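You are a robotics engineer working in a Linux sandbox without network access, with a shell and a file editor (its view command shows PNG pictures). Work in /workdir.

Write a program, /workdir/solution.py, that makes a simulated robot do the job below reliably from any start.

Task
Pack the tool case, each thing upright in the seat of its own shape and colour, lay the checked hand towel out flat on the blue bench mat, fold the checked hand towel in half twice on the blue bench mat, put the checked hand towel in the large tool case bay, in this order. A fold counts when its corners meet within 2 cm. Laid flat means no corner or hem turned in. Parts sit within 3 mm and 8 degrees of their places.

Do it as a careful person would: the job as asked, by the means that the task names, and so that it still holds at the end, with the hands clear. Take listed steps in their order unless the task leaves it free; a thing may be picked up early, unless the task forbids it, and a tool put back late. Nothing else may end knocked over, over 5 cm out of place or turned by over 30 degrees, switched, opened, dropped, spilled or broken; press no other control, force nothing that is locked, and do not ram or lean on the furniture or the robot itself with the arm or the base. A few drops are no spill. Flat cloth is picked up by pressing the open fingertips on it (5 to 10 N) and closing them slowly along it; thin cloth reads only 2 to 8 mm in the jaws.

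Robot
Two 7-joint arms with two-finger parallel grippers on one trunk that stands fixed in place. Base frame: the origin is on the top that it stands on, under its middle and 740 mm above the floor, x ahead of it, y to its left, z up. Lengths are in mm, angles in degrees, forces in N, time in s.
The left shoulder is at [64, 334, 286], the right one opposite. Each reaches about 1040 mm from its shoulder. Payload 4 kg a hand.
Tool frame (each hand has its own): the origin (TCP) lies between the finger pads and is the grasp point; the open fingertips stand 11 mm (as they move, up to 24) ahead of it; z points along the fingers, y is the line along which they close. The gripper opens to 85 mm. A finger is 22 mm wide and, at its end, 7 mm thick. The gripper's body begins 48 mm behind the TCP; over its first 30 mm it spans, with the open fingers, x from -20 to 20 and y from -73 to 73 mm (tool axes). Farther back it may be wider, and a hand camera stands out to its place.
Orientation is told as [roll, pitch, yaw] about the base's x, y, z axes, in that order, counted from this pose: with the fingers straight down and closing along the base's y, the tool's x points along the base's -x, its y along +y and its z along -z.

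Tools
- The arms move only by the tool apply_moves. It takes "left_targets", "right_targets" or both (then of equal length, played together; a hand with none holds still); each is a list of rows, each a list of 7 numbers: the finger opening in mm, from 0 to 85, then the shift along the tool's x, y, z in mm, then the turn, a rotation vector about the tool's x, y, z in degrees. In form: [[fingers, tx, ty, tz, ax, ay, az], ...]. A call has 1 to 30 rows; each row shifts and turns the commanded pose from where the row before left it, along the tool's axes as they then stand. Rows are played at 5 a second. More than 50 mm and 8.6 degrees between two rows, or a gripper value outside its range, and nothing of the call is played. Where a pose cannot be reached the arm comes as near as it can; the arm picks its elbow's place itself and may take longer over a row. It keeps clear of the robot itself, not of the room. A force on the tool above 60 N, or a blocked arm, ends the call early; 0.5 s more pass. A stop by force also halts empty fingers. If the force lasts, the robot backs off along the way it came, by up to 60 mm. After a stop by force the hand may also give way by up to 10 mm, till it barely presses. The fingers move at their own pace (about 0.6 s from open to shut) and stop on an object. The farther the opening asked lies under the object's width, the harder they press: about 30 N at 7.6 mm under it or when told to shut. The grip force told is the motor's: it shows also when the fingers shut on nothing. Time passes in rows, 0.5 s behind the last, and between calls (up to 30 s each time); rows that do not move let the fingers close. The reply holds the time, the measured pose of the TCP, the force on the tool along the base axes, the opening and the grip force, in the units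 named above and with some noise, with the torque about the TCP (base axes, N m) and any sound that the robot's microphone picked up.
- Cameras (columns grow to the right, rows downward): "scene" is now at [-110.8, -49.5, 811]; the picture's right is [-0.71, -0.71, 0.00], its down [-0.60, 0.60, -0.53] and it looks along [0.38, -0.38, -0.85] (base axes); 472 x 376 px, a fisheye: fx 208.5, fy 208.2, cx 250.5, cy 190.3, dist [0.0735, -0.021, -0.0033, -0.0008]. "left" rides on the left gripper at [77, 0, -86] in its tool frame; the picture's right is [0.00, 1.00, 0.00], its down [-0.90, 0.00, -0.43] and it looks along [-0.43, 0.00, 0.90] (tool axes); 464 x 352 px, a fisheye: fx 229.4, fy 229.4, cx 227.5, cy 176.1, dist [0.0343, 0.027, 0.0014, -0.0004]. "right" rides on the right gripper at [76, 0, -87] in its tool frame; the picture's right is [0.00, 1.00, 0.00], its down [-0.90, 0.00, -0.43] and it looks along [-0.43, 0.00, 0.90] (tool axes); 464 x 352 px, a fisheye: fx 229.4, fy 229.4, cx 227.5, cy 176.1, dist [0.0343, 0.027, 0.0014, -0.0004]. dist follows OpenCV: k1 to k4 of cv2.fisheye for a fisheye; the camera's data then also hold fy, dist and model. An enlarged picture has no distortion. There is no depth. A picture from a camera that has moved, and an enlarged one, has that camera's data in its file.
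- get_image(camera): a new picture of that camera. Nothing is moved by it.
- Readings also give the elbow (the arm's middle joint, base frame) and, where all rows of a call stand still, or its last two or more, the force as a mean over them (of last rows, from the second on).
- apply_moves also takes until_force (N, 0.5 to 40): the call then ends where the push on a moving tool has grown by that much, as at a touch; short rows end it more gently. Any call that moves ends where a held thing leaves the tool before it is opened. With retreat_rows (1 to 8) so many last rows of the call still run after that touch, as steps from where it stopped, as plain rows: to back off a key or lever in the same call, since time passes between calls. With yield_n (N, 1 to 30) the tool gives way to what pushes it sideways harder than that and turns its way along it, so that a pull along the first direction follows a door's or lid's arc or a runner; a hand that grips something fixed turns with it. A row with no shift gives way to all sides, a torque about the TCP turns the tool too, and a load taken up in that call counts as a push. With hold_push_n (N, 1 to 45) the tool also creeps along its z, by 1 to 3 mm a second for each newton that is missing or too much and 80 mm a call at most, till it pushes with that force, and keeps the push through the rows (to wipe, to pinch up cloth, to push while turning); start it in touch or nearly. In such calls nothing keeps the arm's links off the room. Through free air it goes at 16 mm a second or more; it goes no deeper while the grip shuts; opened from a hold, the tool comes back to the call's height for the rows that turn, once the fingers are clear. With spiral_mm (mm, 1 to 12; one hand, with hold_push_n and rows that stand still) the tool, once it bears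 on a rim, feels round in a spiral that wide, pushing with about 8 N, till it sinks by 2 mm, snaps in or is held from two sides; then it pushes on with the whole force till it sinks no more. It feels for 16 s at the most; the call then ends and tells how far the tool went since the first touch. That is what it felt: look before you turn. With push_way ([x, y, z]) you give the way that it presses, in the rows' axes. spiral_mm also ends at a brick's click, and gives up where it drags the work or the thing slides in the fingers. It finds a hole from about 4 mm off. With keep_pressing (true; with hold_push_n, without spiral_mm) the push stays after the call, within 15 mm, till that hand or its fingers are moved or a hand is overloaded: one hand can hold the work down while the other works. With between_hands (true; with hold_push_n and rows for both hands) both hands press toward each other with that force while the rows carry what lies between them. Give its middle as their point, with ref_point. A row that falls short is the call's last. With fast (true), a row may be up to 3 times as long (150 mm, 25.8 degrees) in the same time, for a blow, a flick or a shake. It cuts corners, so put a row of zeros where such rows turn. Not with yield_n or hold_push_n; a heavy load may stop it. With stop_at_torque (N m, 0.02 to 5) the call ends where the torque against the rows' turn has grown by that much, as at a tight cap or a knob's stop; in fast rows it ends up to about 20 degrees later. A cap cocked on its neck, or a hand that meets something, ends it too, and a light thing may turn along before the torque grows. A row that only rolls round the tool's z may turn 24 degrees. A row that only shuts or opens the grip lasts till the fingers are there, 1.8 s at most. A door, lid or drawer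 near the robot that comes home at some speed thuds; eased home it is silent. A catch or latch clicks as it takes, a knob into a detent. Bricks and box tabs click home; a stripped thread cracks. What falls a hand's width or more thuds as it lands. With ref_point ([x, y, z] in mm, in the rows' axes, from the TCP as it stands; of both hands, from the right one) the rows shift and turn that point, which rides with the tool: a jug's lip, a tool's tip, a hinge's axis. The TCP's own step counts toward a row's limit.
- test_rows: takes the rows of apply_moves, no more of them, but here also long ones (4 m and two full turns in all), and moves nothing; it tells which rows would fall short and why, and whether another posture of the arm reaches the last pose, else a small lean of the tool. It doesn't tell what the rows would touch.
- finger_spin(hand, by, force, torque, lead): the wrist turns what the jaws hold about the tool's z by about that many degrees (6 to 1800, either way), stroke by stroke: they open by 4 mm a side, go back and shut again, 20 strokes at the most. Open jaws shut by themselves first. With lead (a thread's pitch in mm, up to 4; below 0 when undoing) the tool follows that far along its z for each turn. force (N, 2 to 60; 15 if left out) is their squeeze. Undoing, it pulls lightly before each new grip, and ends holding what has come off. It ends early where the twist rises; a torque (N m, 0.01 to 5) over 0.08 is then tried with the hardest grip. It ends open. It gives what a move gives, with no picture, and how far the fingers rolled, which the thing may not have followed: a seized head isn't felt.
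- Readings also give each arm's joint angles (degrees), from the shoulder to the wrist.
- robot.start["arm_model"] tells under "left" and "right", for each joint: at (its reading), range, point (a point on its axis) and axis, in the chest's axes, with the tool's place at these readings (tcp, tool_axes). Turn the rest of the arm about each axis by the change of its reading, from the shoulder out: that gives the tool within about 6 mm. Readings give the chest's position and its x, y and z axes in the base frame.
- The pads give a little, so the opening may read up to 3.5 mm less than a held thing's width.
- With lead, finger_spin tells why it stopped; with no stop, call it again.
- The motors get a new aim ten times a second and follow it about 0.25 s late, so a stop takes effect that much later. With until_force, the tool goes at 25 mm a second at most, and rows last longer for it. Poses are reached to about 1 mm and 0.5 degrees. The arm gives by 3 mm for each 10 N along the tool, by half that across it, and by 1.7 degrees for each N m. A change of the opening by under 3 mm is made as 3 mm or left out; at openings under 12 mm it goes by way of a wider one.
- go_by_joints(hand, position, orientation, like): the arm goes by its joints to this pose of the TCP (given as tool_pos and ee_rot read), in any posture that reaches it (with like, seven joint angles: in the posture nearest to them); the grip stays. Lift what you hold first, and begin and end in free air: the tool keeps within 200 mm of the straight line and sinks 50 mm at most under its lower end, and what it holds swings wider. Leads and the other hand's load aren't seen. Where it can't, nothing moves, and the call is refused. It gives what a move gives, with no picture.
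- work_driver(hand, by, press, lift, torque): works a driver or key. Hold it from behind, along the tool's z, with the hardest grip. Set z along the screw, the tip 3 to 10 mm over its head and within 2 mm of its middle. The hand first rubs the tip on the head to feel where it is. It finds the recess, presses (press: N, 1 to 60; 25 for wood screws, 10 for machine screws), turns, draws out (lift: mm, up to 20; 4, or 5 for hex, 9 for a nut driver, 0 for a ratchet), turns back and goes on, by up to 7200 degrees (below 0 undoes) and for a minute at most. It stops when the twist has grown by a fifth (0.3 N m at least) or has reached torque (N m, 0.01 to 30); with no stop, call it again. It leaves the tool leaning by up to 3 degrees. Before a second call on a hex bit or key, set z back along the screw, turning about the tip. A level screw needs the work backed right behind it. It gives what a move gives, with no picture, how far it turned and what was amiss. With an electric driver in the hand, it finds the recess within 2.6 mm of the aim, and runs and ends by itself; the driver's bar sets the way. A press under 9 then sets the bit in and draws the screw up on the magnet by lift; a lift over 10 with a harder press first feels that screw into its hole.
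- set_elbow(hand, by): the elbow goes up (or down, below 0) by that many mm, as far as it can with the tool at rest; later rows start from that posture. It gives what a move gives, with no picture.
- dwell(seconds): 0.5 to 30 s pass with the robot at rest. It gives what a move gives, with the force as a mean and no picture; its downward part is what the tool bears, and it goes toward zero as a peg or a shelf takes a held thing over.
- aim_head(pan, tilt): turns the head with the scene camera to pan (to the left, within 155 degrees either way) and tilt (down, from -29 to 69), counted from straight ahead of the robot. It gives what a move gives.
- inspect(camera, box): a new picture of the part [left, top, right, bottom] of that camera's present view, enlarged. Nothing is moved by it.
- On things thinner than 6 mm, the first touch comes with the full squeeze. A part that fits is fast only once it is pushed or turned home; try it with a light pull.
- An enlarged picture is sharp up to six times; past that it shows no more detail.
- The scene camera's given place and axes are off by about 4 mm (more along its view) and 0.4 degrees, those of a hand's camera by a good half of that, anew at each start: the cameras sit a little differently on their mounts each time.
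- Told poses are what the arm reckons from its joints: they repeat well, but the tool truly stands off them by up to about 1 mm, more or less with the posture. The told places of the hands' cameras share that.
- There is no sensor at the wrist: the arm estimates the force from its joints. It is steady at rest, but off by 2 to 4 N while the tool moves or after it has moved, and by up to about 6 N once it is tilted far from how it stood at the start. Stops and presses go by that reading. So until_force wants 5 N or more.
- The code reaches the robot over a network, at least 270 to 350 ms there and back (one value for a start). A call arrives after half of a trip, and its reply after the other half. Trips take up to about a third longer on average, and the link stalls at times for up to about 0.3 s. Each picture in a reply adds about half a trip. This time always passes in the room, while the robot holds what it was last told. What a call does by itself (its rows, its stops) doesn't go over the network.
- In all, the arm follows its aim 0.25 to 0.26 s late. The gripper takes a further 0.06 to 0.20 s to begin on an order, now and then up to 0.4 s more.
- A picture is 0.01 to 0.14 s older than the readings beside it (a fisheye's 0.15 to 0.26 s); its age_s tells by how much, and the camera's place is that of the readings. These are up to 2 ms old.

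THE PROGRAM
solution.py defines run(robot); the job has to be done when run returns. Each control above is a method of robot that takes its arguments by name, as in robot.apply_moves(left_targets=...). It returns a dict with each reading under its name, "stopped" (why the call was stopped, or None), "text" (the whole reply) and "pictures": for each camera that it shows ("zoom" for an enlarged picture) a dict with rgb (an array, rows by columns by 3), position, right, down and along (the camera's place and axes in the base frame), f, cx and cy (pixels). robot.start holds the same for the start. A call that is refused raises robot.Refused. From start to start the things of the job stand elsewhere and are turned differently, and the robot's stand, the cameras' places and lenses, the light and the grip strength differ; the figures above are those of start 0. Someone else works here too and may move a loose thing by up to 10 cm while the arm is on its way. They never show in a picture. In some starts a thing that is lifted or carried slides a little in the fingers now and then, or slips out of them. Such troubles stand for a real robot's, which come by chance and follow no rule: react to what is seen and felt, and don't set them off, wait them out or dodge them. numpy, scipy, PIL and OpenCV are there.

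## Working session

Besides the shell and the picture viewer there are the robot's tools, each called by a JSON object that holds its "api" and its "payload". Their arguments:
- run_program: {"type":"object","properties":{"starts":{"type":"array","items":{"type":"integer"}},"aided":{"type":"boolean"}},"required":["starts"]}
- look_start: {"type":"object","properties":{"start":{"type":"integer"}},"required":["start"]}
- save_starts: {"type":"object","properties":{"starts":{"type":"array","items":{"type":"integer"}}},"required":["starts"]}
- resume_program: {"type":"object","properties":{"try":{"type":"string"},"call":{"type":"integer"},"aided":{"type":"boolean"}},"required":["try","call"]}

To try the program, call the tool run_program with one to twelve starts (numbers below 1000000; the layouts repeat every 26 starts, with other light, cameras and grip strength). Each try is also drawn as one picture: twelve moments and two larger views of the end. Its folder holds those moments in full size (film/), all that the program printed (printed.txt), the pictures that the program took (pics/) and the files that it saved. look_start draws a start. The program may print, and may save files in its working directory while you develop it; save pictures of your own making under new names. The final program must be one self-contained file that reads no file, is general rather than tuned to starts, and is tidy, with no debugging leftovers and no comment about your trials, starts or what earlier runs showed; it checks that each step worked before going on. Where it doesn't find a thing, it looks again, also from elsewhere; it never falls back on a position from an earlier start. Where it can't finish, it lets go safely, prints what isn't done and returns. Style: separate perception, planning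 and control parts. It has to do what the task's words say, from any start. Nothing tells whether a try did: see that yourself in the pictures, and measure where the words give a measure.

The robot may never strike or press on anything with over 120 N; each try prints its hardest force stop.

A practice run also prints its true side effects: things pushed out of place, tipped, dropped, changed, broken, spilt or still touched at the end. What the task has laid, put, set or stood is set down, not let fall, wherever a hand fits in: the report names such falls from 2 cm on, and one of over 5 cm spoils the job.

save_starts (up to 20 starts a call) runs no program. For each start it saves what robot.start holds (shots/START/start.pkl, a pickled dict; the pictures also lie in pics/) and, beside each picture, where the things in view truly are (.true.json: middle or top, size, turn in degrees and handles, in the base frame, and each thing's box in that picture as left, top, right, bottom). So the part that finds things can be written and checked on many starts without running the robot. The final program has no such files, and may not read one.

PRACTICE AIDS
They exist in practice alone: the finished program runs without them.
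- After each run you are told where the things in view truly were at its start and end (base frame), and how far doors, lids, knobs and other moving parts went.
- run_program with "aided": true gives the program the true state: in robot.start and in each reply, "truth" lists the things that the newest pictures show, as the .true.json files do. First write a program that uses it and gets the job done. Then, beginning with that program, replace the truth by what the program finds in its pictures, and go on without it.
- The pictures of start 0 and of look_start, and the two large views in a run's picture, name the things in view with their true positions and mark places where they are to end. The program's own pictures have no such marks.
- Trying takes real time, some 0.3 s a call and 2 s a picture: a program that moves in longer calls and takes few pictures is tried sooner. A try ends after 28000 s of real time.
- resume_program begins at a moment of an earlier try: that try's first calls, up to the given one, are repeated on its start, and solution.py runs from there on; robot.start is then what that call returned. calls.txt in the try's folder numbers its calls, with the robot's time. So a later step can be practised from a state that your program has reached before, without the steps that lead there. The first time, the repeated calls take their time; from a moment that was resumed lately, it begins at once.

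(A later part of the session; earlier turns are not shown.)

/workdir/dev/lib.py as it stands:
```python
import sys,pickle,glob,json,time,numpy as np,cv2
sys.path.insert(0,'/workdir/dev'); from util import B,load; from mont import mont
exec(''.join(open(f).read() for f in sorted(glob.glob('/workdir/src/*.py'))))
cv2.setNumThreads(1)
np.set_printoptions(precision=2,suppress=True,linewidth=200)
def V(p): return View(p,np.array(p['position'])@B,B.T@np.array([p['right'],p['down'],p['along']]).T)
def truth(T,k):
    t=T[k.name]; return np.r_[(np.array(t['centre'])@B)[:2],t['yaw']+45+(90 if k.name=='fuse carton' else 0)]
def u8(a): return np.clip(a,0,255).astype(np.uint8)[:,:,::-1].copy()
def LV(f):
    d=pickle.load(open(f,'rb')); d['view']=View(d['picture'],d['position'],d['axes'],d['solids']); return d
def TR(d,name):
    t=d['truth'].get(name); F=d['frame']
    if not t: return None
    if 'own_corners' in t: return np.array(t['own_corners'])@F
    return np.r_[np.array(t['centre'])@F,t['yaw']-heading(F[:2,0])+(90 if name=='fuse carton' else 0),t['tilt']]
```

```bash
cd /workdir; cat src/h_pack.py src/e_plan.py
```

```text
# =============================================================================
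# The job: finding the way round the bench, and packing the case
# =============================================================================

class Bench:
    """What has been seen on the bench. The right hand works at the case."""

    def __init__(self, arms):
        self.arms = arms
        self.mat = self.case = None

    def find_mat(self):
        for pan in (None, -45, 0, -90, 45, 90):
            if pan is not None:
                self.arms.robot.aim_head(pan=pan, tilt=55)
            view = self.arms.wide_view("scene")
            mat = find_large(view, MAT, (0, 0), 2000)
            if mat:
                mat = fit_thing(view, mat, 10.0, 4.0)
                yaw = mat.yaw + (180 if mat.at @ unit(mat.yaw) < 0 else 0)
                self.arms.set_frame(yaw)
                self.mat = replace(mat, at=turned(mat.at, -yaw), yaw=0.0)
                return
        raise Trouble("the blue mat is not to be seen")

    def park(self, hand):
        """Draw a hand back, high up before its shoulder."""
        arms, reach = self.arms, self.arms.reach[hand]
        spot = at_height(reach.shoulder[:2] + (260, 20 if hand == "left" else -30), 330)
        if norm(arms.pose(hand).at - spot) > 10:
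            arms.go({hand: over(arms.pose(hand), reach.unwound(Pose(spot, 180.0, grip=arms.grip[hand])), 100)})
        arms.raise_elbow(hand)

    def go_to_look(self, spot, z, psi=180.0, hand="right"):
        """Bring the hand's camera to look down on a spot; False if it can't get there."""
        arms, reach = self.arms, self.arms.reach[hand]
        pose = reach.eased(reach.unwound(Pose(at_height(spot, z), psi, grip=arms.grip[hand])))
        path = over(arms.pose(hand), pose)
        if not arms.can({hand: path}):
            return False
        arms.go({hand: path})
        arms.raise_elbow(hand)
        return True

    def find_case(self):
        """Find the case and its seats; seeing them from all sides also shows how the camera sits."""
        arms = self.arms
        for offset in ((300, -75), (450, -75), (300, 75), (0, -200)):
            if not self.go_to_look(self.mat.outward(offset), 330, 270):
                continue
            view = arms.wide_view("right")
            body = find_large(view, CASE, view.position[:2], 1000)
            seats = find_seats(view, body) if body else {}
            if len(seats) >= 3:
                break
        else:
            raise Trouble("the tool case is not to be seen")
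        overview, middle = view, np.mean([seat.at for seat in seats.values()], 0)
        seats.update(find_seats(arms.close_view("right", middle, 160, CASE_FLOOR), body))
        sights = []
        for offset, z, psi in (((0, 0), 150, 270), ((-25, 60), 110, 190), ((-25, -60), 110, 170), ((0, 0), 150, 90)):
            if self.go_to_look(middle + offset, z, psi):
                view = arms.close_view("right", middle + offset, z, CASE_FLOOR)
                sights.append((view, {kind: fit_seat(view, seat, 6.0) for kind, seat in seats.items()
                                      if shows_seat(view, seat)}))
        error, middles = mount_error(sights)
        arms.camera_error["right"] = error
        overview = overview.corrected(error)
        self.mat = fit_thing(overview, self.mat, 15.0, 2.5)
        self.case = Case(fit_thing(overview, body, 15.0, 4.0),
                         {kind: replace(seats[kind], at=at) for kind, at in middles.items()})

    def find_case_again(self):
        """Look where the case has got to."""
        case = self.case
        if not self.go_to_look(case.body.at - (110, 40), 330, 270):
            raise Trouble("the case is out of reach")
        view = self.arms.wide_view("right")
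        body = find_large(view, CASE, case.body.at, 700)
        if not body:
            raise Trouble("the case is not to be seen")
        body = fit_thing(view, body, 15.0, 4.0)
        case.body = replace(body, yaw=case.body.yaw + wrap(body.yaw - case.body.yaw, 180))
        seats = [seat for kind, seat in find_seats(view, body).items()
                 if kind in case.layout and norm(seat.at - case.seat(kind).at) < 15]
        if seats:
            case.follow(seats)

    def foot_at(self, point):
        if self.case.body.beyond(point) < 0:
            return CASE_FLOOR
        return MAT.height if self.mat.beyond(point) < 0 else 0.0


class Packer:
    """Packs the parts into their seats, one by one, and checks each."""

    def __init__(self, bench):
        self.bench, self.arms, self.reach = bench, bench.arms, bench.arms.reach["right"]
        self.loose, self.packed = {}, set()

    def run(self):
        wanted = [kind for kind in KINDS if kind in self.bench.case.layout]
        tries = dict.fromkeys(wanted, 0)
        self.search(wanted)
        while True:
            left = [kind for kind in wanted if kind not in self.packed and tries[kind] < 7]
            if not left:
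                return [kind for kind in KINDS if kind not in self.packed]
            kind = min(left, key=lambda kind: self.awkwardness(kind) + 2 * tries[kind])
            tries[kind] += 1
            try:
                self.pack(kind)
            except Trouble as trouble:
                print(f"{kind.name}: {trouble}")
                self.let_go()

    # ---- looking for parts

    def search_spots(self):
        """Lines of spots along the bench, from the case toward the robot."""
        mat, case = self.bench.mat, self.bench.case.body
        far = mat.inward(case.at)[0] + CASE.length / 2 - 70
        spots = [mat.outward([x, y]) for y in (-MAT.width / 2 - 65, -70, 90)
                 for x in np.arange(far, -MAT.length / 2, -165)]
        return [spot for spot in spots if spot[0] > self.reach.shoulder[0] + 100]

    def search(self, kinds, near=None):
        """Look along the bench, or outward from a place, till these parts are found."""
        for kind in kinds:
            self.loose.pop(kind, None)
        spots = self.search_spots()
        if near is not None:
            spots = [near] + sorted(spots, key=lambda spot: norm(spot - near))
        for spot in spots:
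            if all(kind in self.loose and self.loose[kind].score > 0.55 for kind in kinds):
                return
            if self.bench.go_to_look(spot, 200):
                self.note_parts(self.arms.close_view("right", spot, 140), kinds, spot, 340)

    def note_parts(self, view, kinds, spot, size):
        def ruled_out(part):
            seat = self.bench.case.seat(part.kind)
            taken = [other for other in self.things_but(part.kind) if other.kind.hue is not None
                     or other.kind in self.packed or other.score > part.score]
            return norm(part.at - seat.at) < 12 or any(other.beyond(part.at) < 5 for other in taken)

        for kind in sorted(kinds, key=lambda kind: kind.hue is None):
            part = find_part(view, kind, spot, size, self.bench.foot_at, ruled_out)
            if part and (kind not in self.loose or part.score > self.loose[kind].score):
                self.loose[kind] = part

    # ---- choosing what to do

    def things_but(self, kind):
        case = self.bench.case
        parts = [*self.loose.values(), *map(case.seat, self.packed)]
        return [part for part in parts if part.kind is not kind] + case.walls()

    def awkwardness(self, kind):
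        """Low parts go first, so that the fingers pass over them later; hemmed-in ones wait."""
        if kind not in self.loose:
            return 30.0
        ways = grips(self.loose[kind], self.things_but(kind), self.reach)
        return 0.7 * KINDS.index(kind) + (ways[0].cost if ways else 25.0)

    def resting_place(self, kind):
        """A free spot on the mat, where a part can be gripped anew."""
        things = self.things_but(kind)
        return max((Placed(kind, self.bench.mat.outward([x, y]), 0.0, MAT.height) for x in (150, 60) for y in (-40, 40)),
                   key=lambda spot: min(70.0, *(thing.beyond(spot.at) for thing in things)))

    def plan(self, part):
        """The best transfer that the arm can make: to the seat, or else to the mat for a new grip."""
        things = self.things_but(part.kind)
        ways = grips(part, things, self.reach)
        found = transfers(ways, self.bench.case.seat(part.kind), things, self.reach, True)[:8]
        found += [replace(way, cost=way.cost + 3)
                  for way in transfers(ways, self.resting_place(part.kind), things, self.reach, False)[:14]]
        for transfer in sorted(found, key=lambda way: way.cost):
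            grip = transfer.grip.pose
            path = over(self.arms.pose("right"), grip.backed(85)) + [grip] + carry_path(transfer, things)
            if self.arms.can({"right": path + [transfer.pose()]}):
                return transfer
        raise Trouble("no grip is in reach")

    # ---- doing it

    def pack(self, kind):
        if kind not in self.loose:
            self.search([kind])
        self.arms.raise_elbow("right")
        transfer = self.approach(kind)
        self.take(transfer)
        if not transfer.seated:
            self.lower(transfer)
            return self.release(transfer)
        aimed = self.aim_at_seat(transfer)
        if aimed and self.insert(aimed):
            self.release(aimed)
            return self.check(aimed)
        self.put_by(transfer)
        self.bench.find_case_again()
        raise Trouble("it didn't go into its seat")

    def approach(self, kind):
        """Stand over the part, and make sure that it is still where it was."""
        for _ in range(5):
            if kind not in self.loose:
                raise Trouble("it is not to be seen")
            part = self.loose[kind]
            transfer = self.plan(part)
            self.arms.go({"right": over(self.arms.pose("right"), transfer.grip.pose.backed(85).but(grip=85))})
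            view = self.arms.close_view("right", part.at, kind.length / 2 + 35, part.foot + kind.body)
            seen = find_part(view, kind, part.at, kind.length + 70, lambda at: part.foot)
            if not seen:
                self.search([kind], near=part.at)
                continue
            self.loose[kind] = seen
            turn = 0.0 if kind.round else wrap(seen.yaw - part.yaw, 180)
            if norm(seen.at - part.at) < 8 and abs(turn) < 6:
                return replace(transfer, grip=transfer.grip.moved_to(seen), turn=transfer.turn - turn)
        raise Trouble("it doesn't stay in one place")

    def take(self, transfer):
        arms, grip = self.arms, transfer.grip
        arms.settle("right", grip.pose.shifted(z=grip.part.kind.height + 4))
        if not arms.move({"right": [grip.pose]}, 4.0, until_force=12):
            raise Trouble("the fingers came down on something")
        arms.go({"right": [grip.holding()] * 2})
        if not -6 < arms.width("right") - grip.width < 2:
            raise Trouble("the fingers did not close on it as they should")
        path = carry_path(transfer, self.things_but(grip.part.kind))
        arms.go({"right": path}, 35.0)
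        self.still_holding(transfer)

    def still_holding(self, transfer):
        if self.arms.width("right") < transfer.grip.width - 7:
            raise Trouble("it slipped out")

    def aim_at_seat(self, transfer):
        """The transfer as it has to be for the seat that is now seen, or None."""
        seat = transfer.place
        view = self.arms.close_view("right", seat.at, seat.kind.length / 2 + 25, CASE_FLOOR)
        seen = fit_seat(view, seat, 6.0, 4.0)
        if seen.score < 0.35:
            return None
        self.bench.case.follow([seen])
        turn = 0.0 if seat.kind.round else seen.yaw - seat.yaw
        return replace(transfer, place=seen, turn=transfer.turn + turn)

    def lower(self, transfer):
        """Bring the part down till it touches; tells how far above its place that was."""
        arms, pose = self.arms, transfer.pose()
        near = pose.shifted(z=RIM_TOP - CASE_FLOOR + 7)
        if norm((arms.pose("right").at - pose.at)[:2]) > 5:
            arms.go({"right": [pose.but(z=max(arms.pose("right").at[2], near.at[2]))]}, 25.0)
        arms.settle("right", near)
        self.still_holding(transfer)
        arms.move({"right": [pose.shifted(z=-1.0)]}, 1.8, until_force=7)
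        self.still_holding(transfer)
        return arms.pose("right").at[2] - pose.at[2]

    def insert(self, transfer):
        """Lower the part to the floor of its seat, feeling for the way past the rim."""
        psi = transfer.pose().psi
        for shift in ((0, 0), (1.8, 0), (-1.8, 0), (0, 1.5), (0, -1.5), (3.6, 0), (-3.6, 0)):
            place = replace(transfer.place, at=transfer.place.at + turned(np.array(shift, float), psi))
            short = self.lower(replace(transfer, place=place))
            if not 6 < short < 12:
                return short < 3
            self.arms.go({"right": [self.arms.pose("right").shifted(z=6)]})
        return False

    def release(self, transfer):
        opened = self.arms.pose("right").but(grip=transfer.grip.width + 6)
        self.arms.go({"right": [opened, opened, opened.shifted(z=45)]}, 15.0)
        self.loose[transfer.place.kind] = transfer.place

    def put_by(self, transfer):
        """Stand the part that is held on the mat."""
        spot = self.resting_place(transfer.place.kind)
        aside = replace(transfer, place=replace(spot, yaw=transfer.place.yaw), seated=False)
        high = transfer.pose().at[2] + 55
        self.arms.go({"right": [self.arms.pose("right").but(z=high), aside.pose().but(z=high),
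                                aside.pose().shifted(z=25)]}, 30.0)
        self.lower(aside)
        self.release(aside)

    def check(self, transfer):
        place, kind = transfer.place, transfer.place.kind
        self.arms.go({"right": [transfer.pose().backed(85).but(grip=85)]})
        view = self.arms.close_view("right", place.at, kind.length / 2 + 25, place.foot + kind.body)
        seen = fit_thing(view, place, 8.0, 10.0, RIM_TOP)
        if seen.score < 0.3 or norm(seen.at - place.at) > 3.5 or abs(seen.yaw - place.yaw) > 6:
            self.loose[kind] = replace(seen, foot=CASE_FLOOR + 3)
            raise Trouble("it doesn't sit in its seat")
        del self.loose[kind]
        self.packed.add(kind)

    def let_go(self):
        pose = self.arms.pose("right")
        opened = pose.but(grip=min(85.0, self.arms.width("right") + 10))
        self.arms.move({"right": [opened, opened.but(z=max(pose.at[2], 110))]}, 25.0)
        self.arms.move({"right": [self.arms.pose("right").but(grip=85)]})


# =============================================================================
# Planning: reach, room for the fingers, and grips on the parts
# =============================================================================

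class Reach:
    """A quick guess of what an arm reaches, from its shoulder, its links and its wrist."""

    def __init__(self, model, chest_position, chest_axes):
        points = np.array(model["point"], float)
        self.shoulder = chest_position + chest_axes @ np.r_[points[0, :2], points[1, 2]]
        self.hand_length = norm(np.array(model["tcp"]) - points[5])
        upper, fore = norm(points[3] - points[1]), norm(points[5] - points[3])
        self.longest = upper + fore
        self.shortest = np.sqrt(upper ** 2 + fore ** 2 + 2 * upper * fore * unit(model["range"][3][1])[0])

    def wrist(self, pose):
        return pose.backed(self.hand_length).at - self.shoulder

    def spare(self, pose):
        """How far the wrist stays from the nearest and farthest that it can be."""
        distance = norm(self.wrist(pose))
        return min(distance - self.shortest, self.longest - distance)

    def winding(self, pose):
        """The last joint's angle, about; it stops short of half a turn either way."""
        return pose.psi - 180 - heading(self.wrist(pose))

    def unwound(self, pose):
        return pose.but(psi=pose.psi - 360 * np.round(self.winding(pose) / 360))

    def eased(self, pose, spare=25.0):
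        """The pose with as little more lean as brings it well into reach."""
        outward = unit(heading(pose.at[:2] - self.shoulder[:2]))
        far = norm(self.wrist(pose)) > (self.shortest + self.longest) / 2
        for lean in np.arange(0.0, 50.0, 2.0):
            eased = pose.but(lean=pose.lean + outward * (lean if far else -lean))
            if self.spare(eased) >= spare:
                break
        return eased


@lru_cache(maxsize=64)
def hand_solids(opening):
    """Points round each pad, each finger's links, the gripper's body and the camera, in the tool's axes."""
    def finger(side, rises):
        return np.array([(x * (11 if rise < 35 else 20), side * (opening / 2 + out), tip_reach(opening) - rise)
                         for rise in rises for x in (-1, 0, 1) for out in (0, np.interp(rise, (15, 48), (7.5, 31)))])

    def across(*places):
        return np.array([(x, y, z) for x, z in places for y in (-35, 0, 35)], float)

    return ([finger(side, rises) for side in (-1, 1) for rises in ((0, 8, 15), (15, 23, 31, 40, 48, 62))]
            + [across((-20, -48), (20, -48), (-38, -80), (38, -80)), across((60, -70), (92, -80))])


def clearance(pose, things):
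    """The least gap between the hand and upright things, and between its body and the bench."""
    local = np.vstack(hand_solids(pose.grip))
    points = pose.at + local @ pose.axes().T
    least = points[local[:, 2] < -20, 2].min() - MAT.height - 5
    for thing in things:
        beside, above = thing.beyond(points[:, :2]), points[:, 2] - thing.foot - thing.kind.height
        least = min(least, np.maximum(beside, above).min())
    return least


@dataclass(eq=False)
class Grip:
    """A way to take a part: the hand's pose at it, open, and the part's width between the fingers."""
    part: Placed
    pose: Pose
    width: float
    cost: float = 0.0

    def holding(self):
        return self.pose.but(grip=self.width - 10.0)

    def at(self, place, turn):
        """The holding pose that stands the part on a place, turned by that much."""
        return self.holding().carried(at_height(self.part.at, self.part.foot),
                                      at_height(place.at, place.foot), turn)

    def moved_to(self, part):
        turn = 0.0 if part.kind.round else wrap(part.yaw - self.part.yaw, 180)
        return replace(self, part=part, pose=self.at(part, turn).but(grip=self.pose.grip))


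@dataclass(eq=False)
class Transfer:
    """A grip, and the place and turn with which the part is set down."""
    grip: Grip
    place: Placed
    turn: float
    cost: float
    seated: bool

    def pose(self):
        return self.grip.at(self.place, self.turn)


def tight(gap, wanted):
    return max(0.0, wanted - gap) / wanted


def arm_cost(reach, pose):
    """What speaks against a pose; infinite where the arm would not get there."""
    spare, winding = min(reach.spare(pose), reach.spare(pose.shifted(z=50))), abs(reach.winding(pose))
    if spare < 5 or winding > 168:
        return np.inf
    return 3 * tight(spare, 35) ** 2 + 2 * ramp(winding, 120, 168) + winding / 400


def grips(part, things, reach):
    """Ways to take a part with the pads flat on its sides, the best first."""
    kind = part.kind
    if kind.round:
        sides = [(psi, kind.width) for psi in np.arange(0.0, 360.0, 15.0)]
    else:
        sides = [(part.yaw + quarter * 90, kind.length if quarter % 2 else kind.width) for quarter in range(4)]
    found = []
    for psi, width in sides:
        if width > 70:
            continue
        tip_height = np.clip(kind.body - 10, 8.5, 11.5)
        for lean in (0, -10, 10, -20, 20, -32, 32, -45, -55):
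            upright = Pose(np.zeros(3), psi, lean * unit(psi))
            fingers, dip = upright.axes()[:, 2], 11 * abs(unit(lean)[1])
            tip = at_height(part.at + 8 * fingers[:2], part.foot + tip_height + dip * (1 - ramp(abs(lean), 0, 150)))
            pose = reach.unwound(upright.but(at=tip - tip_reach(width) * fingers))
            cost = arm_cost(reach, pose) + (lean / 30) ** 2 + 0.3 * (width > kind.width)
            if cost == np.inf:
                continue
            for play in (7.0, 5.0, 3.5):
                pose = pose.but(grip=min(85.0, width + 2 * play))
                gap = clearance(pose, things)
                if gap >= play:
                    break
            if gap >= 1.0:
                found.append(Grip(part, pose, width, cost + 5 * tight(min(gap, play), 6) ** 2))
    return sorted(found, key=lambda grip: grip.cost)


def transfers(ways, place, things, reach, seated):
    """Ways to stand a part on a place with one of these grips, the best first."""
    found = []
    for grip in ways[:24]:
        part = grip.part
        turns = np.arange(-180.0, 181.0, 15.0) if part.kind.round else \
            wrap(place.yaw - part.yaw, 180) + np.array([-180.0, 0.0, 180.0])
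        rated = [(arm_cost(reach, grip.at(place, turn)) + abs(turn) / 300, turn) for turn in turns]
        for cost, turn in sorted(pair for pair in rated if pair[0] < np.inf)[:8]:
            gap = clearance(grip.at(place, turn).but(grip=grip.width + 6), things)
            if gap >= 1.0:
                found.append(Transfer(grip, place, turn, grip.cost + cost + 4 * tight(gap, 6) ** 2, seated))
    return sorted(found, key=lambda transfer: transfer.cost)


def carry_path(transfer, things):
    """From the lift to a hover from which the camera looks straight down on the place, past the part."""
    grip, part, place = transfer.grip, transfer.grip.part, transfer.place
    ahead = unit(transfer.pose().psi) * (part.kind.length / 2 + 36)
    shares = np.linspace(0, 1, 3 + int(abs(transfer.turn) / 25))
    line = part.at + np.outer(np.linspace(0, 1, 30), place.at + ahead - part.at)
    below = [thing.foot + thing.kind.height for thing in things
             if thing.beyond(line).min() < part.kind.length / 2 + 40]
    height = max(below + [MAT.height + 10]) + 9
    return [grip.at(Placed(part.kind, part.at + share * (place.at + ahead - part.at), foot=height),
                    share * transfer.turn) for share in shares]


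def over(start, end, height=100.0):
    """A path that keeps the fingers above the things on the bench."""
    path = [start.but(z=height)] if start.at[2] < height - 25 else []
    return path + ([end.but(z=height), end] if end.at[2] < height - 25 else [end])
```

```bash
cd /workdir; cat src/b_see.py src/c_things.py; cat dev/sum.sh dev/last.sh dev/tv.py dev/mont.py; head -60 dev/xfold.py
```

```text
# =============================================================================
# Perception: pictures and plan views
# =============================================================================

class View:
    """A picture with its camera's place and axes (right, down, along) in the bench frame.

    in_the_way holds clouds of points, each round a solid that hides what lies behind it.
    """

    def __init__(self, picture, position, axes, in_the_way=()):
        self.picture, self.position, self.axes, self.in_the_way = picture, position, axes, in_the_way
        self.wide = picture.get("model") == "fisheye"

    @cached_property
    def clear(self):
        clear = np.zeros(self.rgb.shape[:2], np.uint8)
        clear[3:-3, 3:-3] = 1
        for solid in self.in_the_way:
            hull = cv2.convexHull(np.clip(self.pixels(solid), -9000, 9000).astype(np.int32))
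            cv2.fillConvexPoly(clear, hull, 0)
            cv2.polylines(clear, [hull], True, 0, int(self.picture["f"] / 18))
        return clear > 0

    @cached_property
    def rgb(self):
        return np.ascontiguousarray(self.picture["rgb"], np.float32)

    @cached_property
    def bench(self):
        """The colour of the bare bench in this picture's light, or a usual one if none shows."""
        small = self.rgb[::4, ::4]
        warmth, light = chroma(small)[..., 0], brightness(small)
        bare = (light > np.percentile(light, 95) - 0.4) & (warmth > 0.03) & (warmth < 0.45)
        if bare.mean() < (0.04 if self.wide else 0.17):
            return np.float32([[[1.0, 0.92, 0.76]]]) * np.percentile(small.max(-1), 97)
        return np.median(small[bare], 0)[None, None]

    def corrected(self, error):
        turn = Rotation.from_rotvec(error[3:], degrees=True).as_matrix()
        return View(self.picture, self.position + self.axes @ error[:3], self.axes @ turn, self.in_the_way)

    def pixels(self, points):
        x, y, z = np.moveaxis((points - self.position) @ self.axes, -1, 0)
        lens = self.picture
        if self.wide:
            radius = np.hypot(x, y) + 1e-9
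            angle = np.arctan2(radius, z)
            bent = angle * (1 + sum(k * angle ** (2 * i + 2) for i, k in enumerate(lens["dist"])))
            scale = np.where(angle < 1.2, bent, 3 * angle) / radius
        else:
            scale = 1 / np.maximum(z, 1e-3)
        return np.stack([lens["cx"] + lens["f"] * x * scale,
                         lens["cy"] + lens.get("fy", lens["f"]) * y * scale], -1)

    def shows(self, points):
        last = np.array(self.clear.shape[::-1]) - 1
        columns, rows = np.moveaxis(np.clip(self.pixels(points), 0, last).astype(int), -1, 0)
        return self.clear[rows, columns]


class Plan:
    """A view redrawn as seen from straight above, true to scale at height z."""

    def __init__(self, view, middle, size, z, step):
        self.view, self.z, self.step = view, z, step
        self.corner = np.asarray(middle, float) - np.asarray(size) / 2
        columns, rows = np.ceil(np.broadcast_to(size, 2) / step).astype(int)
        self.grid = self.corner + step * np.stack(np.meshgrid(np.arange(columns), np.arange(rows)), -1)
        points = at_height(self.grid, z)
        pixels = view.pixels(points).astype(np.float32)
        self.rgb = cv2.remap(view.rgb, pixels, None, cv2.INTER_LINEAR, borderMode=cv2.BORDER_REPLICATE)
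        self.seen = view.shows(points)

    def blur(self, image, sigma):
        return cv2.GaussianBlur(np.asarray(image, np.float32), (0, 0), sigma / self.step)

    def disc(self, diameter):
        size = int(diameter / self.step) // 2 * 2 + 1
        return cv2.getStructuringElement(cv2.MORPH_ELLIPSE, (size, size))

    def closed(self, mask, gap):
        return cv2.morphologyEx(mask.astype(np.uint8), cv2.MORPH_CLOSE, self.disc(gap)) > 0

    def bridged(self, image, gap):
        """A grey image with its dips filled in, where they are narrower than the gap."""
        return cv2.morphologyEx(image.astype(np.float32), cv2.MORPH_CLOSE, self.disc(gap))

    def opened(self, mask, width):
        return cv2.morphologyEx(mask.astype(np.uint8), cv2.MORPH_OPEN, self.disc(width)) > 0

    def sample(self, image, points):
        cells = ((points - self.corner) / self.step).astype(np.float32)
        flat = cells.reshape(-1, cells.shape[-2], 2)
        values = cv2.remap(np.asarray(image, np.float32), flat, None, cv2.INTER_LINEAR)
        return values.reshape(cells.shape[:-1] + np.shape(image)[2:])

    def where(self, points, z):
        """Where points that lie at another height show in this plan."""
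        eye = self.view.position
        scale = (eye[2] - self.z) / (eye[2] - np.asarray(z, float))
        return eye[:2] + (points - eye[:2]) * scale[..., None]

    def blobs(self, mask, least_area):
        """Outer contours of a mask's patches, the largest first."""
        found, _ = cv2.findContours(mask.astype(np.uint8), cv2.RETR_EXTERNAL, cv2.CHAIN_APPROX_NONE)
        contours = [self.corner + self.step * c[:, 0].astype(float) for c in found]
        return sorted((c for c in contours if area(c) >= least_area), key=area, reverse=True)

    def filled(self, contour):
        mask = np.zeros(self.seen.shape, np.uint8)
        cv2.fillPoly(mask, [np.round((contour - self.corner) / self.step).astype(np.int32)], 1)
        return mask > 0


def area(contour):
    return cv2.contourArea(contour.astype(np.float32))


def rectangle(contour):
    """Middle, length, width and direction of the smallest rectangle round a contour."""
    middle, (a, b), angle = cv2.minAreaRect(contour.astype(np.float32))
    return np.array(middle), max(a, b), min(a, b), wrap(angle if a >= b else angle + 90, 180)


def ramp(value, low, high):
    return np.clip((value - low) / (high - low), 0, 1)


def hue_likeness(rgb, hue, spread, least_saturation):
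    h, s, v = cv2.split(cv2.cvtColor(rgb, cv2.COLOR_RGB2HSV))
    return (ramp(np.abs(wrap(h - hue)), spread + 4, spread - 4)
            * ramp(s, least_saturation - 0.07, least_saturation + 0.07) * ramp(v, 25, 50))


def brightness(rgb):
    return np.log(rgb.max(-1) + 12)


def saturation(rgb):
    return np.ptp(rgb, axis=-1) / (rgb.max(-1) + 1)


def chroma(rgb):
    """Two colour channels that shading leaves alone: warmth and greenness."""
    r, g, b = cv2.split(np.log(rgb + 12))
    return np.dstack([r - b, g - (r + b) / 2])


class Edges:
    """How strong an edge is, at any place of a plan and across any direction.

    With a single channel, only edges count at which it falls outward.
    """

    def __init__(self, plan, channels, sigma):
        smooth = plan.blur(channels, sigma) * (2.5 * sigma / plan.step / 2)
        gx, gy = (cv2.Sobel(smooth, cv2.CV_32F, dx, 1 - dx, ksize=1) for dx in (1, 0))
        self.plan, self.signed = plan, smooth.ndim == 2
        layers = (gx, gy) if self.signed else ((gx * gx).sum(2), (gx * gy).sum(2), (gy * gy).sum(2))
        self.layers = np.dstack(layers) * cv2.erode(plan.seen.astype(np.uint8), plan.disc(3 * sigma))[..., None]

    def across(self, points, normals):
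        values = self.plan.sample(self.layers, points)
        nx, ny = normals[..., 0], normals[..., 1]
        if self.signed:
            strength = np.maximum(-values[..., 0] * nx - values[..., 1] * ny, 0)
        else:
            excess = (values[..., 0] - values[..., 2]) * (nx * nx - ny * ny) + 4 * values[..., 1] * nx * ny
            strength = np.sqrt(np.maximum(excess, 0))
        return strength / (1 + strength)

    def ways(self):
        """Each cell's edge as a vector at twice its angle, of a length under 1."""
        xx, xy, yy = cv2.split(self.layers)
        total = xx + yy + 1e-6
        scale = 1 / (np.sqrt(total) + total)
        return (xx - yy) * scale, 2 * xy * scale


def best_pose(score, start, shift, turn, rounds=4):
    """Grid search, coarse to fine, for the (x, y, yaw) with the highest score."""
    best = np.array(start, float)
    steps = np.array([shift, shift, turn], float)
    for _ in range(rounds):
        axes = [np.linspace(-s, s, 5) if s else np.zeros(1) for s in steps]
        poses = best + np.stack(np.meshgrid(*axes), -1).reshape(-1, 3)
        scores = score(poses)
        best, steps = poses[np.argmax(scores)], steps / 2.5
    return best, float(scores.max())


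# =============================================================================
# Perception: mat, case, seats and parts
# =============================================================================

def gold(plan):
    return hue_likeness(plan.rgb, 51, 13, saturation(plan.view.bench).item() + 0.2)


def likeness(plan, kind):
    """0 to 1 for each cell of a plan: how much it has the colour of this kind of thing."""
    rgb, bench = plan.blur(plan.rgb, max(0.7, plan.step * 0.6)), plan.view.bench
    light = brightness(rgb) - brightness(bench)
    if kind is CASE:
        return ramp(light, -0.45, -0.7) * ramp(np.abs(chroma(rgb)[..., 0] + 0.08), 0.4, 0.28)
    if kind.hue is None:
        cooler = chroma(bench)[..., 0] - chroma(rgb)[..., 0]
        pale = ramp(cooler, 0.015, 0.06) * ramp(saturation(rgb), 0.32, 0.24) * ramp(light, -0.85, -0.55)
        return np.maximum(pale, gold(plan)) if kind.posts else pale
    if 10 < kind.hue < 60:  # bench and floor are warm, too
        like = hue_likeness(rgb, kind.hue, kind.spread, saturation(bench).item() + 0.24 - 0.11 * ramp(rgb.max(-1), 225, 250))
        return like * ramp(light, -0.5, -0.3) if kind.hue < 35 else like
    glare = ramp(light, -0.6, -0.3)
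    return hue_likeness(rgb, kind.hue, kind.spread, 0.32 - 0.17 * glare * (kind.hue < 300))


def edge_channels(plan, kind):
    colour, light = (0.08, 0.15) if kind.hue is None else (np.float32([0.3, 0.2]), 1.5)
    return np.dstack([chroma(plan.rgb) / colour, brightness(plan.rgb) / light])


def matches(plan, inside, kind, count, edges=None):
    """The places where a footprint is best filled with `inside`, ringed by the rest and lined by edges."""
    ring_width = max(6.0, 0.08 * kind.width)
    reach = int((np.hypot(kind.length, kind.width) / 2 + ring_width) / plan.step) + 1
    cells = plan.step * np.stack(np.meshgrid(*[np.arange(-reach, reach + 1)] * 2), -1)
    inside = np.where(plan.seen, inside, 0.3).astype(np.float32)
    ways = edges.ways() if edges else ()

    def swept(image, kernel):
        return cv2.filter2D(image, -1, kernel.astype(np.float32), borderType=cv2.BORDER_CONSTANT)

    best, best_yaw = np.full(inside.shape, -np.inf), np.zeros(inside.shape)
    for yaw in [0.0] if kind.round else np.arange(0.0, 180.0, 10.0 if kind in KINDS else 5.0):
        beyond = Placed(kind, np.zeros(2), yaw).beyond(cells)
        core, ring = beyond < 0, (beyond > 1) & (beyond < 1 + ring_width)
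        score = swept(inside, core / core.sum() - ring / ring.sum())
        if edges:
            line = np.abs(beyond) < plan.step / 2
            double = unit(2 * heading(np.dstack(np.gradient(beyond)[::-1]))) * (line / line.sum())[..., None]
            score = score / 2 + swept(ways[0], double[..., 0]) + swept(ways[1], double[..., 1])
        best_yaw[score > best] = yaw
        best = np.maximum(best, score)
    found = []
    for _ in range(count):
        cell = np.unravel_index(np.argmax(best), best.shape)
        if best[cell] < 0.25:
            break
        found.append(Placed(kind, plan.grid[cell], best_yaw[cell], score=float(best[cell])))
        best[norm(plan.grid - plan.grid[cell]) < kind.width] = -np.inf
    return found


def fit_outline(coarse, fine, guess, edge_points, shift, turn):
    """Move a guess until the edges that it should show lie on a plan's edges."""
    points, normals = outline(guess.kind)
    pose = np.r_[guess.at, guess.yaw]
    turn = 0 if guess.kind.round else turn
    for edges, reach in ((coarse, 1.0), (fine, 0.2)):

        def score(poses):
            ways = turned(normals, poses[:, 2:])
            ring = poses[:, None, :2] + turned(points, poses[:, 2:])
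            return np.mean([edges.across(shown, ways).mean(-1) for shown in edge_points(ring, ways)], 0)

        pose, value = best_pose(score, pose, shift * reach, turn * reach)
    return replace(guess, at=pose[:2], yaw=pose[2], score=value)


def fit_thing(view, guess, shift=6.0, turn=10.0, hidden_below=0.0):
    """The exact place of an upright thing, from the outline of its top and its foot."""
    kind = guess.kind
    top, low = guess.foot + kind.body, max(guess.foot + kind.coloured_from, hidden_below)
    step = max(0.5, kind.length / 300)
    plan = Plan(view, guess.at, np.hypot(kind.length, kind.width) + 2 * shift + 50, top, step)

    def edge_points(ring, ways):
        facing = np.sum((view.position[:2] - ring) * ways, -1) > 0
        if kind.hue is None:
            return ring, plan.where(ring, np.where(facing, max(guess.foot, hidden_below), top))
        return (plan.where(ring, np.where(facing, low, top)),)

    channels, sigma = edge_channels(plan, kind), 1.4 * step
    coarse, fine = Edges(plan, channels, max(sigma, shift / 4)), Edges(plan, channels, sigma)
    return fit_outline(coarse, fine, guess, edge_points, shift, turn)


def colour_score(view, part):
    """How well a part's top has its colour and its surroundings don't: 0 to 1."""
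    kind = part.kind
    plan = Plan(view, part.at, kind.length + 50, part.foot + kind.body, 1.5)
    like, beyond = likeness(plan, kind), part.beyond(plan.grid)
    if kind.hue is not None:
        like = plan.bridged(like, 0.75 * kind.width)
    elif kind.posts != (0.03 < gold(plan)[beyond < 0].mean() < 0.35):
        return 0.0
    around = like[(beyond > 3) & (beyond < 12)].mean()
    return max(0.0, like[beyond < -1].mean() - (0.3 if kind.hue is None else 0.8) * around)


def find_part(view, kind, middle, size, foot_at, ruled_out=lambda part: False):
    """The best sight of this part in a stretch of the bench, or None."""
    plan = Plan(view, middle, size, foot_at(middle) + kind.body, 2.0)
    inside, edges = likeness(plan, kind), None
    if kind.hue is None:
        edges = Edges(plan, edge_channels(plan, kind), 2.0)
    else:
        inside = plan.bridged(inside, 0.75 * kind.width)
    best = None
    for rough in matches(plan, inside, kind, 4, edges):
        rough.foot = foot_at(rough.at)
        if not view.shows(at_height(rough.outward(outline(kind, 16)[0]), plan.z)).all():
            continue
        if colour_score(view, rough) < 0.2:
            continue
        part = fit_thing(view, rough, shift=8.0, turn=12.0)
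        part.score = np.sqrt(part.score * colour_score(view, part))
        sure = part.score > (0.6 if kind.hue is None else 0.48)
        if sure and not ruled_out(part) and (best is None or part.score > best.score):
            best = part
    return best


def find_large(view, kind, middle, size):
    """The mat or the case, roughly, from a wide picture."""
    plan = Plan(view, middle, size, kind.height * 0.7, 6.0)
    inside = likeness(plan, kind)
    if kind is CASE:
        bodies = plan.blobs(plan.closed((inside > 0.3) & plan.seen, 18), kind.length * kind.width / 3)
        inside = sum((plan.filled(body) for body in bodies), np.zeros_like(inside))
    found = matches(plan, inside, kind, 1)
    return found[0] if found and found[0].score > 0.45 else None


def fit_seat(view, guess, shift=4.0, turn=4.0):
    """The exact place of an empty seat, from its coloured patch; the rim hides a little of it."""
    plan = Plan(view, guess.at, guess.kind.length * 1.2 + 2 * shift + 20, CASE_FLOOR, 0.5)

    def edge_points(ring, ways):
        patch, rim = ring + 0.4 * ways, plan.where(ring + RIM_PLAY * ways, RIM_TOP)
        hidden = np.sum((rim - patch) * ways, -1, keepdims=True) < 0
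        return (np.where(hidden, rim, patch),)

    shade, beyond = np.log(plan.rgb + 12), guess.beyond(plan.grid)
    floor = np.median(shade[(beyond > 3) & (beyond < 10)], 0)
    contrast = np.median(shade[beyond < -4], 0) - floor
    way = contrast - (0 if guess.kind.hue is None else 0.8 * contrast.mean())
    patch = (shade - floor) @ way / max(contrast @ way, 0.1)
    coarse, fine = Edges(plan, 3 * ramp(patch, 0.3, 0.9), max(1.0, shift / 3)), Edges(plan, 2 * patch, 0.7)
    return replace(fit_outline(coarse, fine, guess, edge_points, shift, turn), foot=CASE_FLOOR)


def shows_seat(view, seat):
    return view.shows(at_height(seat.outward(outline(seat.kind, 24)[0]), CASE_FLOOR)).all()


def find_seats(view, body):
    """The empty seats that this view shows inside the case's body, by their colours and sizes."""
    plan = Plan(view, body.at, CASE.length + 90, CASE_FLOOR, 2.0)
    light, free = brightness(plan.rgb), body.beyond(plan.grid) < 5
    if not np.any(free & plan.seen):
        return {}
    lifted = light - np.median(light[free & plan.seen])
    pale = ramp(lifted, 0.35, 0.6) * ramp(saturation(plan.rgb), 0.35, 0.25)
    seats = {}
    for kind in sorted(KINDS, key=lambda kind: (kind.hue is None, -kind.length)):
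        colour = pale if kind.hue is None else hue_likeness(plan.rgb, kind.hue, max(16, kind.spread), 0.3)
        for rough in matches(plan, free * colour, kind, 1):
            if rough.score > 0.6 and shows_seat(view, rough):
                seats[kind] = fit_seat(view, rough, 4.0, 8.0)
                free &= seats[kind].beyond(plan.grid) > 2
    return seats


def mount_error(sights):
    """How the camera sits off its told place, and the seats' middles, from several views of them.

    sights is a list of (view, seats). The error is a shift and a turn in the camera's axes.
    """
    kinds = [kind for kind in KINDS if any(kind in seats for _, seats in sights)]

    def middles(error):
        found = {kind: [] for kind in kinds}
        for view, seats in sights:
            moved = view.corrected(error)
            for kind, seat in seats.items():
                ray = moved.axes @ view.axes.T @ (at_height(seat.at, CASE_FLOOR) - view.position)
                found[kind].append((moved.position + ray * (CASE_FLOOR - moved.position[2]) / ray[2])[:2])
        return {kind: np.array(points) for kind, points in found.items()}

    def misfit(error):
        scatter = [(points - points.mean(0)).ravel() / 0.4 for points in middles(error).values()]
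        return np.concatenate(scatter + [error[:3] / 2.5, error[3:] / 0.25])

    error = least_squares(misfit, np.zeros(6), loss="soft_l1", f_scale=1.5).x
    return error, {kind: np.median(points, 0) for kind, points in middles(error).items()}


class Case:
    """The tool case and its seats; its own first axis runs from the large bay to the seats."""

    def __init__(self, body, seats):
        toward_seats = body.inward(np.mean([seat.at for seat in seats.values()], 0))[0]
        self.body = replace(body, yaw=wrap(body.yaw + (180 if toward_seats < 0 else 0)))
        self.layout = {kind: (self.body.inward(seat.at), 90 * round((seat.yaw - body.yaw) / 90))
                       for kind, seat in seats.items()}

    def seat(self, kind):
        at, yaw = self.layout[kind]
        return Placed(kind, self.body.outward(at), self.body.yaw + yaw, CASE_FLOOR)

    def follow(self, seen):
        """Take the case to be where these seats, or the parts in them, are seen."""
        known, found = (np.array([place.at for place in places]) for places in
                        ([self.seat(place.kind) for place in seen], seen))
        a, b = known - known.mean(0), found - found.mean(0)
        turn = heading(np.array([np.sum(a * b) + 2000, np.sum(a[:, 0] * b[:, 1] - a[:, 1] * b[:, 0])]))
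        at = found.mean(0) + turned(self.body.at - known.mean(0), turn)
        self.body = replace(self.body, at=at, yaw=self.body.yaw + turn)

    def bay_middle(self):
        return self.body.outward([CASE_WALL + (BAY_LENGTH - CASE.length) / 2, 0])

    def walls(self):
        side = Kind("wall", CASE.length, CASE_WALL, CASE.height, CASE.height, 0)
        end = replace(side, length=CASE_WALL, width=CASE.width)
        x, y = (CASE.length - CASE_WALL) / 2, (CASE.width - CASE_WALL) / 2
        places = ((side, 0, y), (side, 0, -y), (end, x, 0), (end, -x, 0), (end, BAY_LENGTH + CASE_WALL - x, 0))
        return [Placed(kind, self.body.outward([x, y]), self.body.yaw) for kind, x, y in places]
#!/bin/bash
# sum.sh run-prefix pattern
for d in /workdir/runs/$1_*; do echo "== $(basename $d)"; grep -E "$2" $d/log.txt | sed -E 's/ +/ /g; s/\[ /[/g; s/^\[([0-9]+)\|[0-9]+\|c([0-9]+)\]/\1|c\2/' | cut -c1-${W:-150}; done
#!/bin/bash
cd /workdir; d=$(ls -d runs/* | tail -1); grep -E "${3:-CORNERS|Error|Trouble|look spread}" $d/log.txt | cut -c1-170; python3 dev/mont.py ${2:-4} ${S:-420} $(ls $d/pics/*zoom.png | tail -$1)
# tv.py cols size run_start[:first[:count]] ... : overhead looks of the towel
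from tw import *
import re
ims=[]
for a in sys.argv[3:]:
    r,*k=a.split(':'); fs=[]
    for f in sorted(glob.glob(f'/workdir/runs/{r}/views/*.pkl')):
        d=LV(f)
        if d['who'].startswith('look') and not d['view'].wide: fs.append((f,d))
    k0=int(k[0]) if k else 0; fs=fs[k0:k0+int(k[1])] if len(k)>1 else fs[k0:]
    for f,d in fs:
        _,mid,rad=d['args'][:3]; c=Cloth.find(d['view'],mid,2*rad+80,MATP)
        if c is None or not c.whole: continue
        h=holds(c)[:1]
        ims.append(draw(c,TR(d,'checked hand towel'),r.split('start')[1]+':'+f[-7:-4]+' '+(h[0].name[:4] if h else ''),[p.at for x in h for p in x.pinches]))
mont(ims,'/workdir/view/a.png',int(sys.argv[1]),int(sys.argv[2]))
import sys,cv2,numpy as np
def mont(files,out,cols=3,size=600):
    ims=[]
    for f in files:
        im=cv2.imread(f) if isinstance(f,str) else f
        s=size/max(im.shape[:2]); im=cv2.resize(im,None,fx=s,fy=s,interpolation=cv2.INTER_AREA if s<1 else cv2.INTER_CUBIC)
        if isinstance(f,str): cv2.putText(im,f.split('/')[-1][:-4],(4,16),0,0.55,(0,255,255),1,cv2.LINE_AA)
        ims.append(im)
    H=max(i.shape[0] for i in ims); W=max(i.shape[1] for i in ims)
    ims=[cv2.copyMakeBorder(i,0,H-i.shape[0],0,W-i.shape[1],0) for i in ims]
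    cols=min(cols,len(ims))
    while len(ims)%cols: ims.append(np.zeros_like(ims[0]))
    cv2.imwrite(out,np.vstack([np.hstack(ims[i:i+cols]) for i in range(0,len(ims),cols)]))
if __name__=='__main__':
    mont(sys.argv[3:],'/workdir/view/a.png',int(sys.argv[1]),int(sys.argv[2]))
def snap(arms,tag,at=None,r=130,z=10):
    v=arms._view(arms.robot.get_image(camera='scene')['pictures']['scene'],'scene') if not hasattr(arms,'sv') else arms.sv
    arms.sv=v
    px=v.pixels(at_height(at+r*unit(np.arange(0,360,45.)),z)); c=px.mean(0); s=max(np.ptp(px,axis=0).max(),60)/2
    arms.robot.inspect(camera='scene',box=[int(x) for x in (*(c-s),*(c+s))]); corners_now(tag)
def mfold(H,pinches,ends,trailing,drop,tag,snaps=True):
    arms=H.arms
    poses={h:arms.reach[h].unwound(H.pinch_pose(p)) for h,p in pinches.items()}
    H.hover(poses); H.pinch(poses); log('PINCHED',[arms.width(h) for h in poses])
    held={h:p.but(grip=0) for h,p in poses.items()}
    sl={h:laying(held[h].but(at=at_height(ends[h],MAT.height+tip_reach(0)+5)),trailing,drop) for h in poses}
    arms.go({h:[held[h].shifted(z=drop+10),sl[h][0].shifted(z=10)] for h in poses},20.)
    if snaps: snap(arms,tag+' up',np.mean([s[0].at[:2] for s in sl.values()],0),180,80)
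    arms.go(sl,20.)
    H.release(poses)
    c=H.look(np.array([425.,80]),200); corners_now(tag); return c

def edge_pose(H,h,p,body,lean,flip=0):
    pose=H.pinch_pose(p,flip).but(lean=lean*body)
    return H.arms.reach[h].unwound(pose.shifted(*(-body*tip_reach(p.opening)*np.sin(np.radians(lean))),3*(lean>0)))
def scoop(H,poses,inward,share=1.,f=7):
    arms=H.arms
    arms.go({hand: [pose.shifted(z=25)] for hand, pose in poses.items()})
    arms.move({hand: [pose] for hand, pose in poses.items()}, 5.0, until_force=10)
    rows={}
    for h in poses:
        p=arms.pose(h); o=p.grip
        rows[h]=[p]*5+[p.shifted(*(share*inward*(o-g)/2)).but(grip=g) for g in np.linspace(o,20,4)[1:] if share]+[p.shifted(*(share*inward*(o-6)/2)).but(grip=0)]*3
    arms.move(rows,hold_push_n=f); H.still_holding(poses)
def unscoop(H,hands,outward,extra,press):
    arms=H.arms; rows={}
    for h in hands:
        p=arms.pose(h)
        rows[h]=[p]*(4*bool(press))+[p.shifted(*(outward*(g/2+extra*g/40))).but(grip=g) for g in (14,22,31,40,40)]
    arms.move(rows,**({'hold_push_n':press} if press else {}))
    arms.go({h:[arms.pose(h).shifted(z=30),arms.pose(h).but(z=110)] for h in hands},25.)
def efold(H,pinches,ends,body,L,tag,lean=0,share=0,flip=0,back=22,extra=0,press=0,look=None):
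    arms=H.arms
    poses={h:edge_pose(H,h,p,body,lean,flip) for h,p in pinches.items()}
    H.hover(poses)
    for h,p in pinches.items():
        c=Cloth.find(arms.close_view(h,p.at,60),p.at,150,H.bench.mat,5. if L<300 else 7.); d=np.arange(-40,20,.5); on=c.covers(p.at+np.outer(d,body))
        sh=(d[np.argmax(on)]+PINCH_DEPTH)*body; log('edge shift',sh); poses[h]=poses[h].shifted(*sh)
    scoop(H,poses,body,share)
    log('PINCHED',[arms.width(h) for h in poses]); mid=np.mean(list(ends.values()),0)
    if L>300: arms.close_view('right',pinches['right'].at,90); corners_now(tag+' pinched')
    hang=L-37
    def P(h,s,z): return arms.reach[h].eased(poses[h].but(grip=0,lean=np.zeros(2),at=at_height(ends[h]+s*body,MAT.height+tip_reach(0)+z)),15)
    arms.go({h:[arms.pose(h).shifted(z=15),arms.pose(h).shifted(*(body*hang*.35),hang*.7),P(h,30,hang+25),P(h,-10,hang+15)] for h in poses},25.)
    snap(arms,tag+' up',mid,230,200)
    arms.go({h:[P(h,L/2+15,hang-L/2-5)] for h in poses},20.)
    for h in poses: arms.close_view(h,ends[h],100)
    corners_now(tag+' mid')
    t=tr('checked hand towel'); free=t[np.argsort(t[:,2])[:2],:2]
    for h in poses:
        c=free[np.argmin(norm(free-ends[h]))] if len(poses)==2 else free.mean(0)
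        ends[h]=ends[h]+(c-ends[h])@body*body
    if len(poses)==2:
        sh=(free.mean(0)-np.mean(list(ends.values()),0))@turned(body,90)*turned(body,90); ends={h:e+sh for h,e in ends.items()}
    else:
```

```bash
cd /workdir; for d in runs/02[2-9]_* runs/03[0-9]_*; do echo "== $(basename $d) $(grep -E 'CORNERS' $d/log.txt | sed -E 's/^\[[^]]*\] CORNERS //; s/\[\[.*\]\]//; s/open.*//; s/gap3 //; s/ gap2 /\//' | grep -vE ' up| mid| pinched' | tr '\n' ';' | cut -c1-220)"; done; ls runs/021_start2; cat dev/tw.py
```

```text
== 022_start2 
== 023_start2 flat  0/0 ;
== 024_start2 flat  0/0 ;fold1 over  29/27 ;fold1  0/0 ;
== 025_start2 flat  0/0 ;fold1 over  35/35 ;fold1  45/44 ;fold2 over  60/49 ;fold2  48/45 ;
== 026_start2 flat  0/0 ;fold1  43/43 ;fold2  23/23 ;
== 027_start2 flat  0/0 ;
== 028_start2 flat  0/0 ;fold1 down  53/53 ;fold1  50/50 ;fold2 down  57/53 ;fold2  55/55 ;
== 029_start2 up  58/58 ;up  66/66 ;up  54/54 ;up  54/54 ;up  54/54 ;up  57/57 ;up  47/47 ;
== 030_start2 flat  0/0 ;
== 031_start2 flat  0/0 ;
== 032_start2 
== 033_start2 flat  0/0 ;fold1 down  30/30 ;fold1  32/30 ;fold2 down  66/66 ;fold2  67/67 ;
== 034_start2 flat  0/0 ;fold1 down  26/25 ;fold1  16/16 ;fold2 down  65/64 ;fold2  66/66 ;
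== 035_start2 up  34/15 ;
== 036_start2 up  16/15 ;
== 037_start2 up  30/17 ;
== 038_start2 up  16/16 ;
== 039_start2 22  16/15 ;45  16/15 ;clamped  18/18 ;up  45/41 ;down  46/46 ;fold2  46/46 ;
calls.txt
film
film.png
log.txt
pics
printed.txt
solution.py
views
from lib import *
MATP=Placed(MAT,np.array([425.,44.5]))
def draw(c,truth=None,label='',extra=()):
    p=c.plan; im=u8(p.rgb); px=lambda a:tuple(np.round((np.array(a)[:2]-p.corner)/p.step).astype(int).tolist())
    cv2.polylines(im,[np.round((c.outline-p.corner)/p.step).astype(np.int32)],True,(0,255,0),1)
    if truth is not None:
        for t in truth: cv2.circle(im,px(p.where(t[None,:2],t[2:3])[0]),5,(255,0,255),2)
    for t in c.tips:
        for s,h in zip(t.sides,t.hems): cv2.line(im,px(t.at),px(t.at+40*s),(0,int(255*h),int(255*h)),2)
    for e in extra: cv2.drawMarker(im,px(e),(255,255,0),cv2.MARKER_CROSS,12,2)
    lo,hi=np.maximum(np.array(px(c.outline.min(0)-30)),0),np.array(px(c.outline.max(0)+30)); im=np.ascontiguousarray(im[lo[1]:hi[1],lo[0]:hi[0]][::-1])
    for t in c.tips:
        x,y=np.array(px(t.at-12*t.inward))-lo; cv2.putText(im,f'{t.sure*9.99:.0f}',(int(x)-5,int(im.shape[0]-y)+5),0,.6,(0,0,0),2)
    cv2.putText(im,f'{label} {c.spread:.2f}'+('' if c.whole else ' CUT'),(2,14),0,.5,(255,255,255),3);cv2.putText(im,f'{label} {c.spread:.2f}'+('' if c.whole else ' CUT'),(2,14),0,.5,(0,0,0),1)
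    return im
if __name__=='__main__':
    ims=[]
    for f in ['runs/011_start0/pics/087_zoom','runs/010_start0/pics/063_zoom','runs/010_start0/pics/085_zoom','runs/013_start0/pics/123_zoom','runs/009_start0/pics/042_zoom','runs/009_start0/pics/059_zoom']:
        t=time.time(); c=Cloth.find(V(load(f)),np.array([420.,120]),620,MATP); c.tips; print(time.time()-t,rectangle(c.outline)); ims.append(draw(c))
    mont(ims,'view/a.png',3,480)
```

```bash
cd /workdir/dev; python3 tv.py 7 215 021_start0 021_start1 021_start2 021_start3 2>&1 | tail -3; ls ../runs | grep 021
```

```text
021_start0
021_start1
021_start2
021_start3
021_start4
021_start5
```

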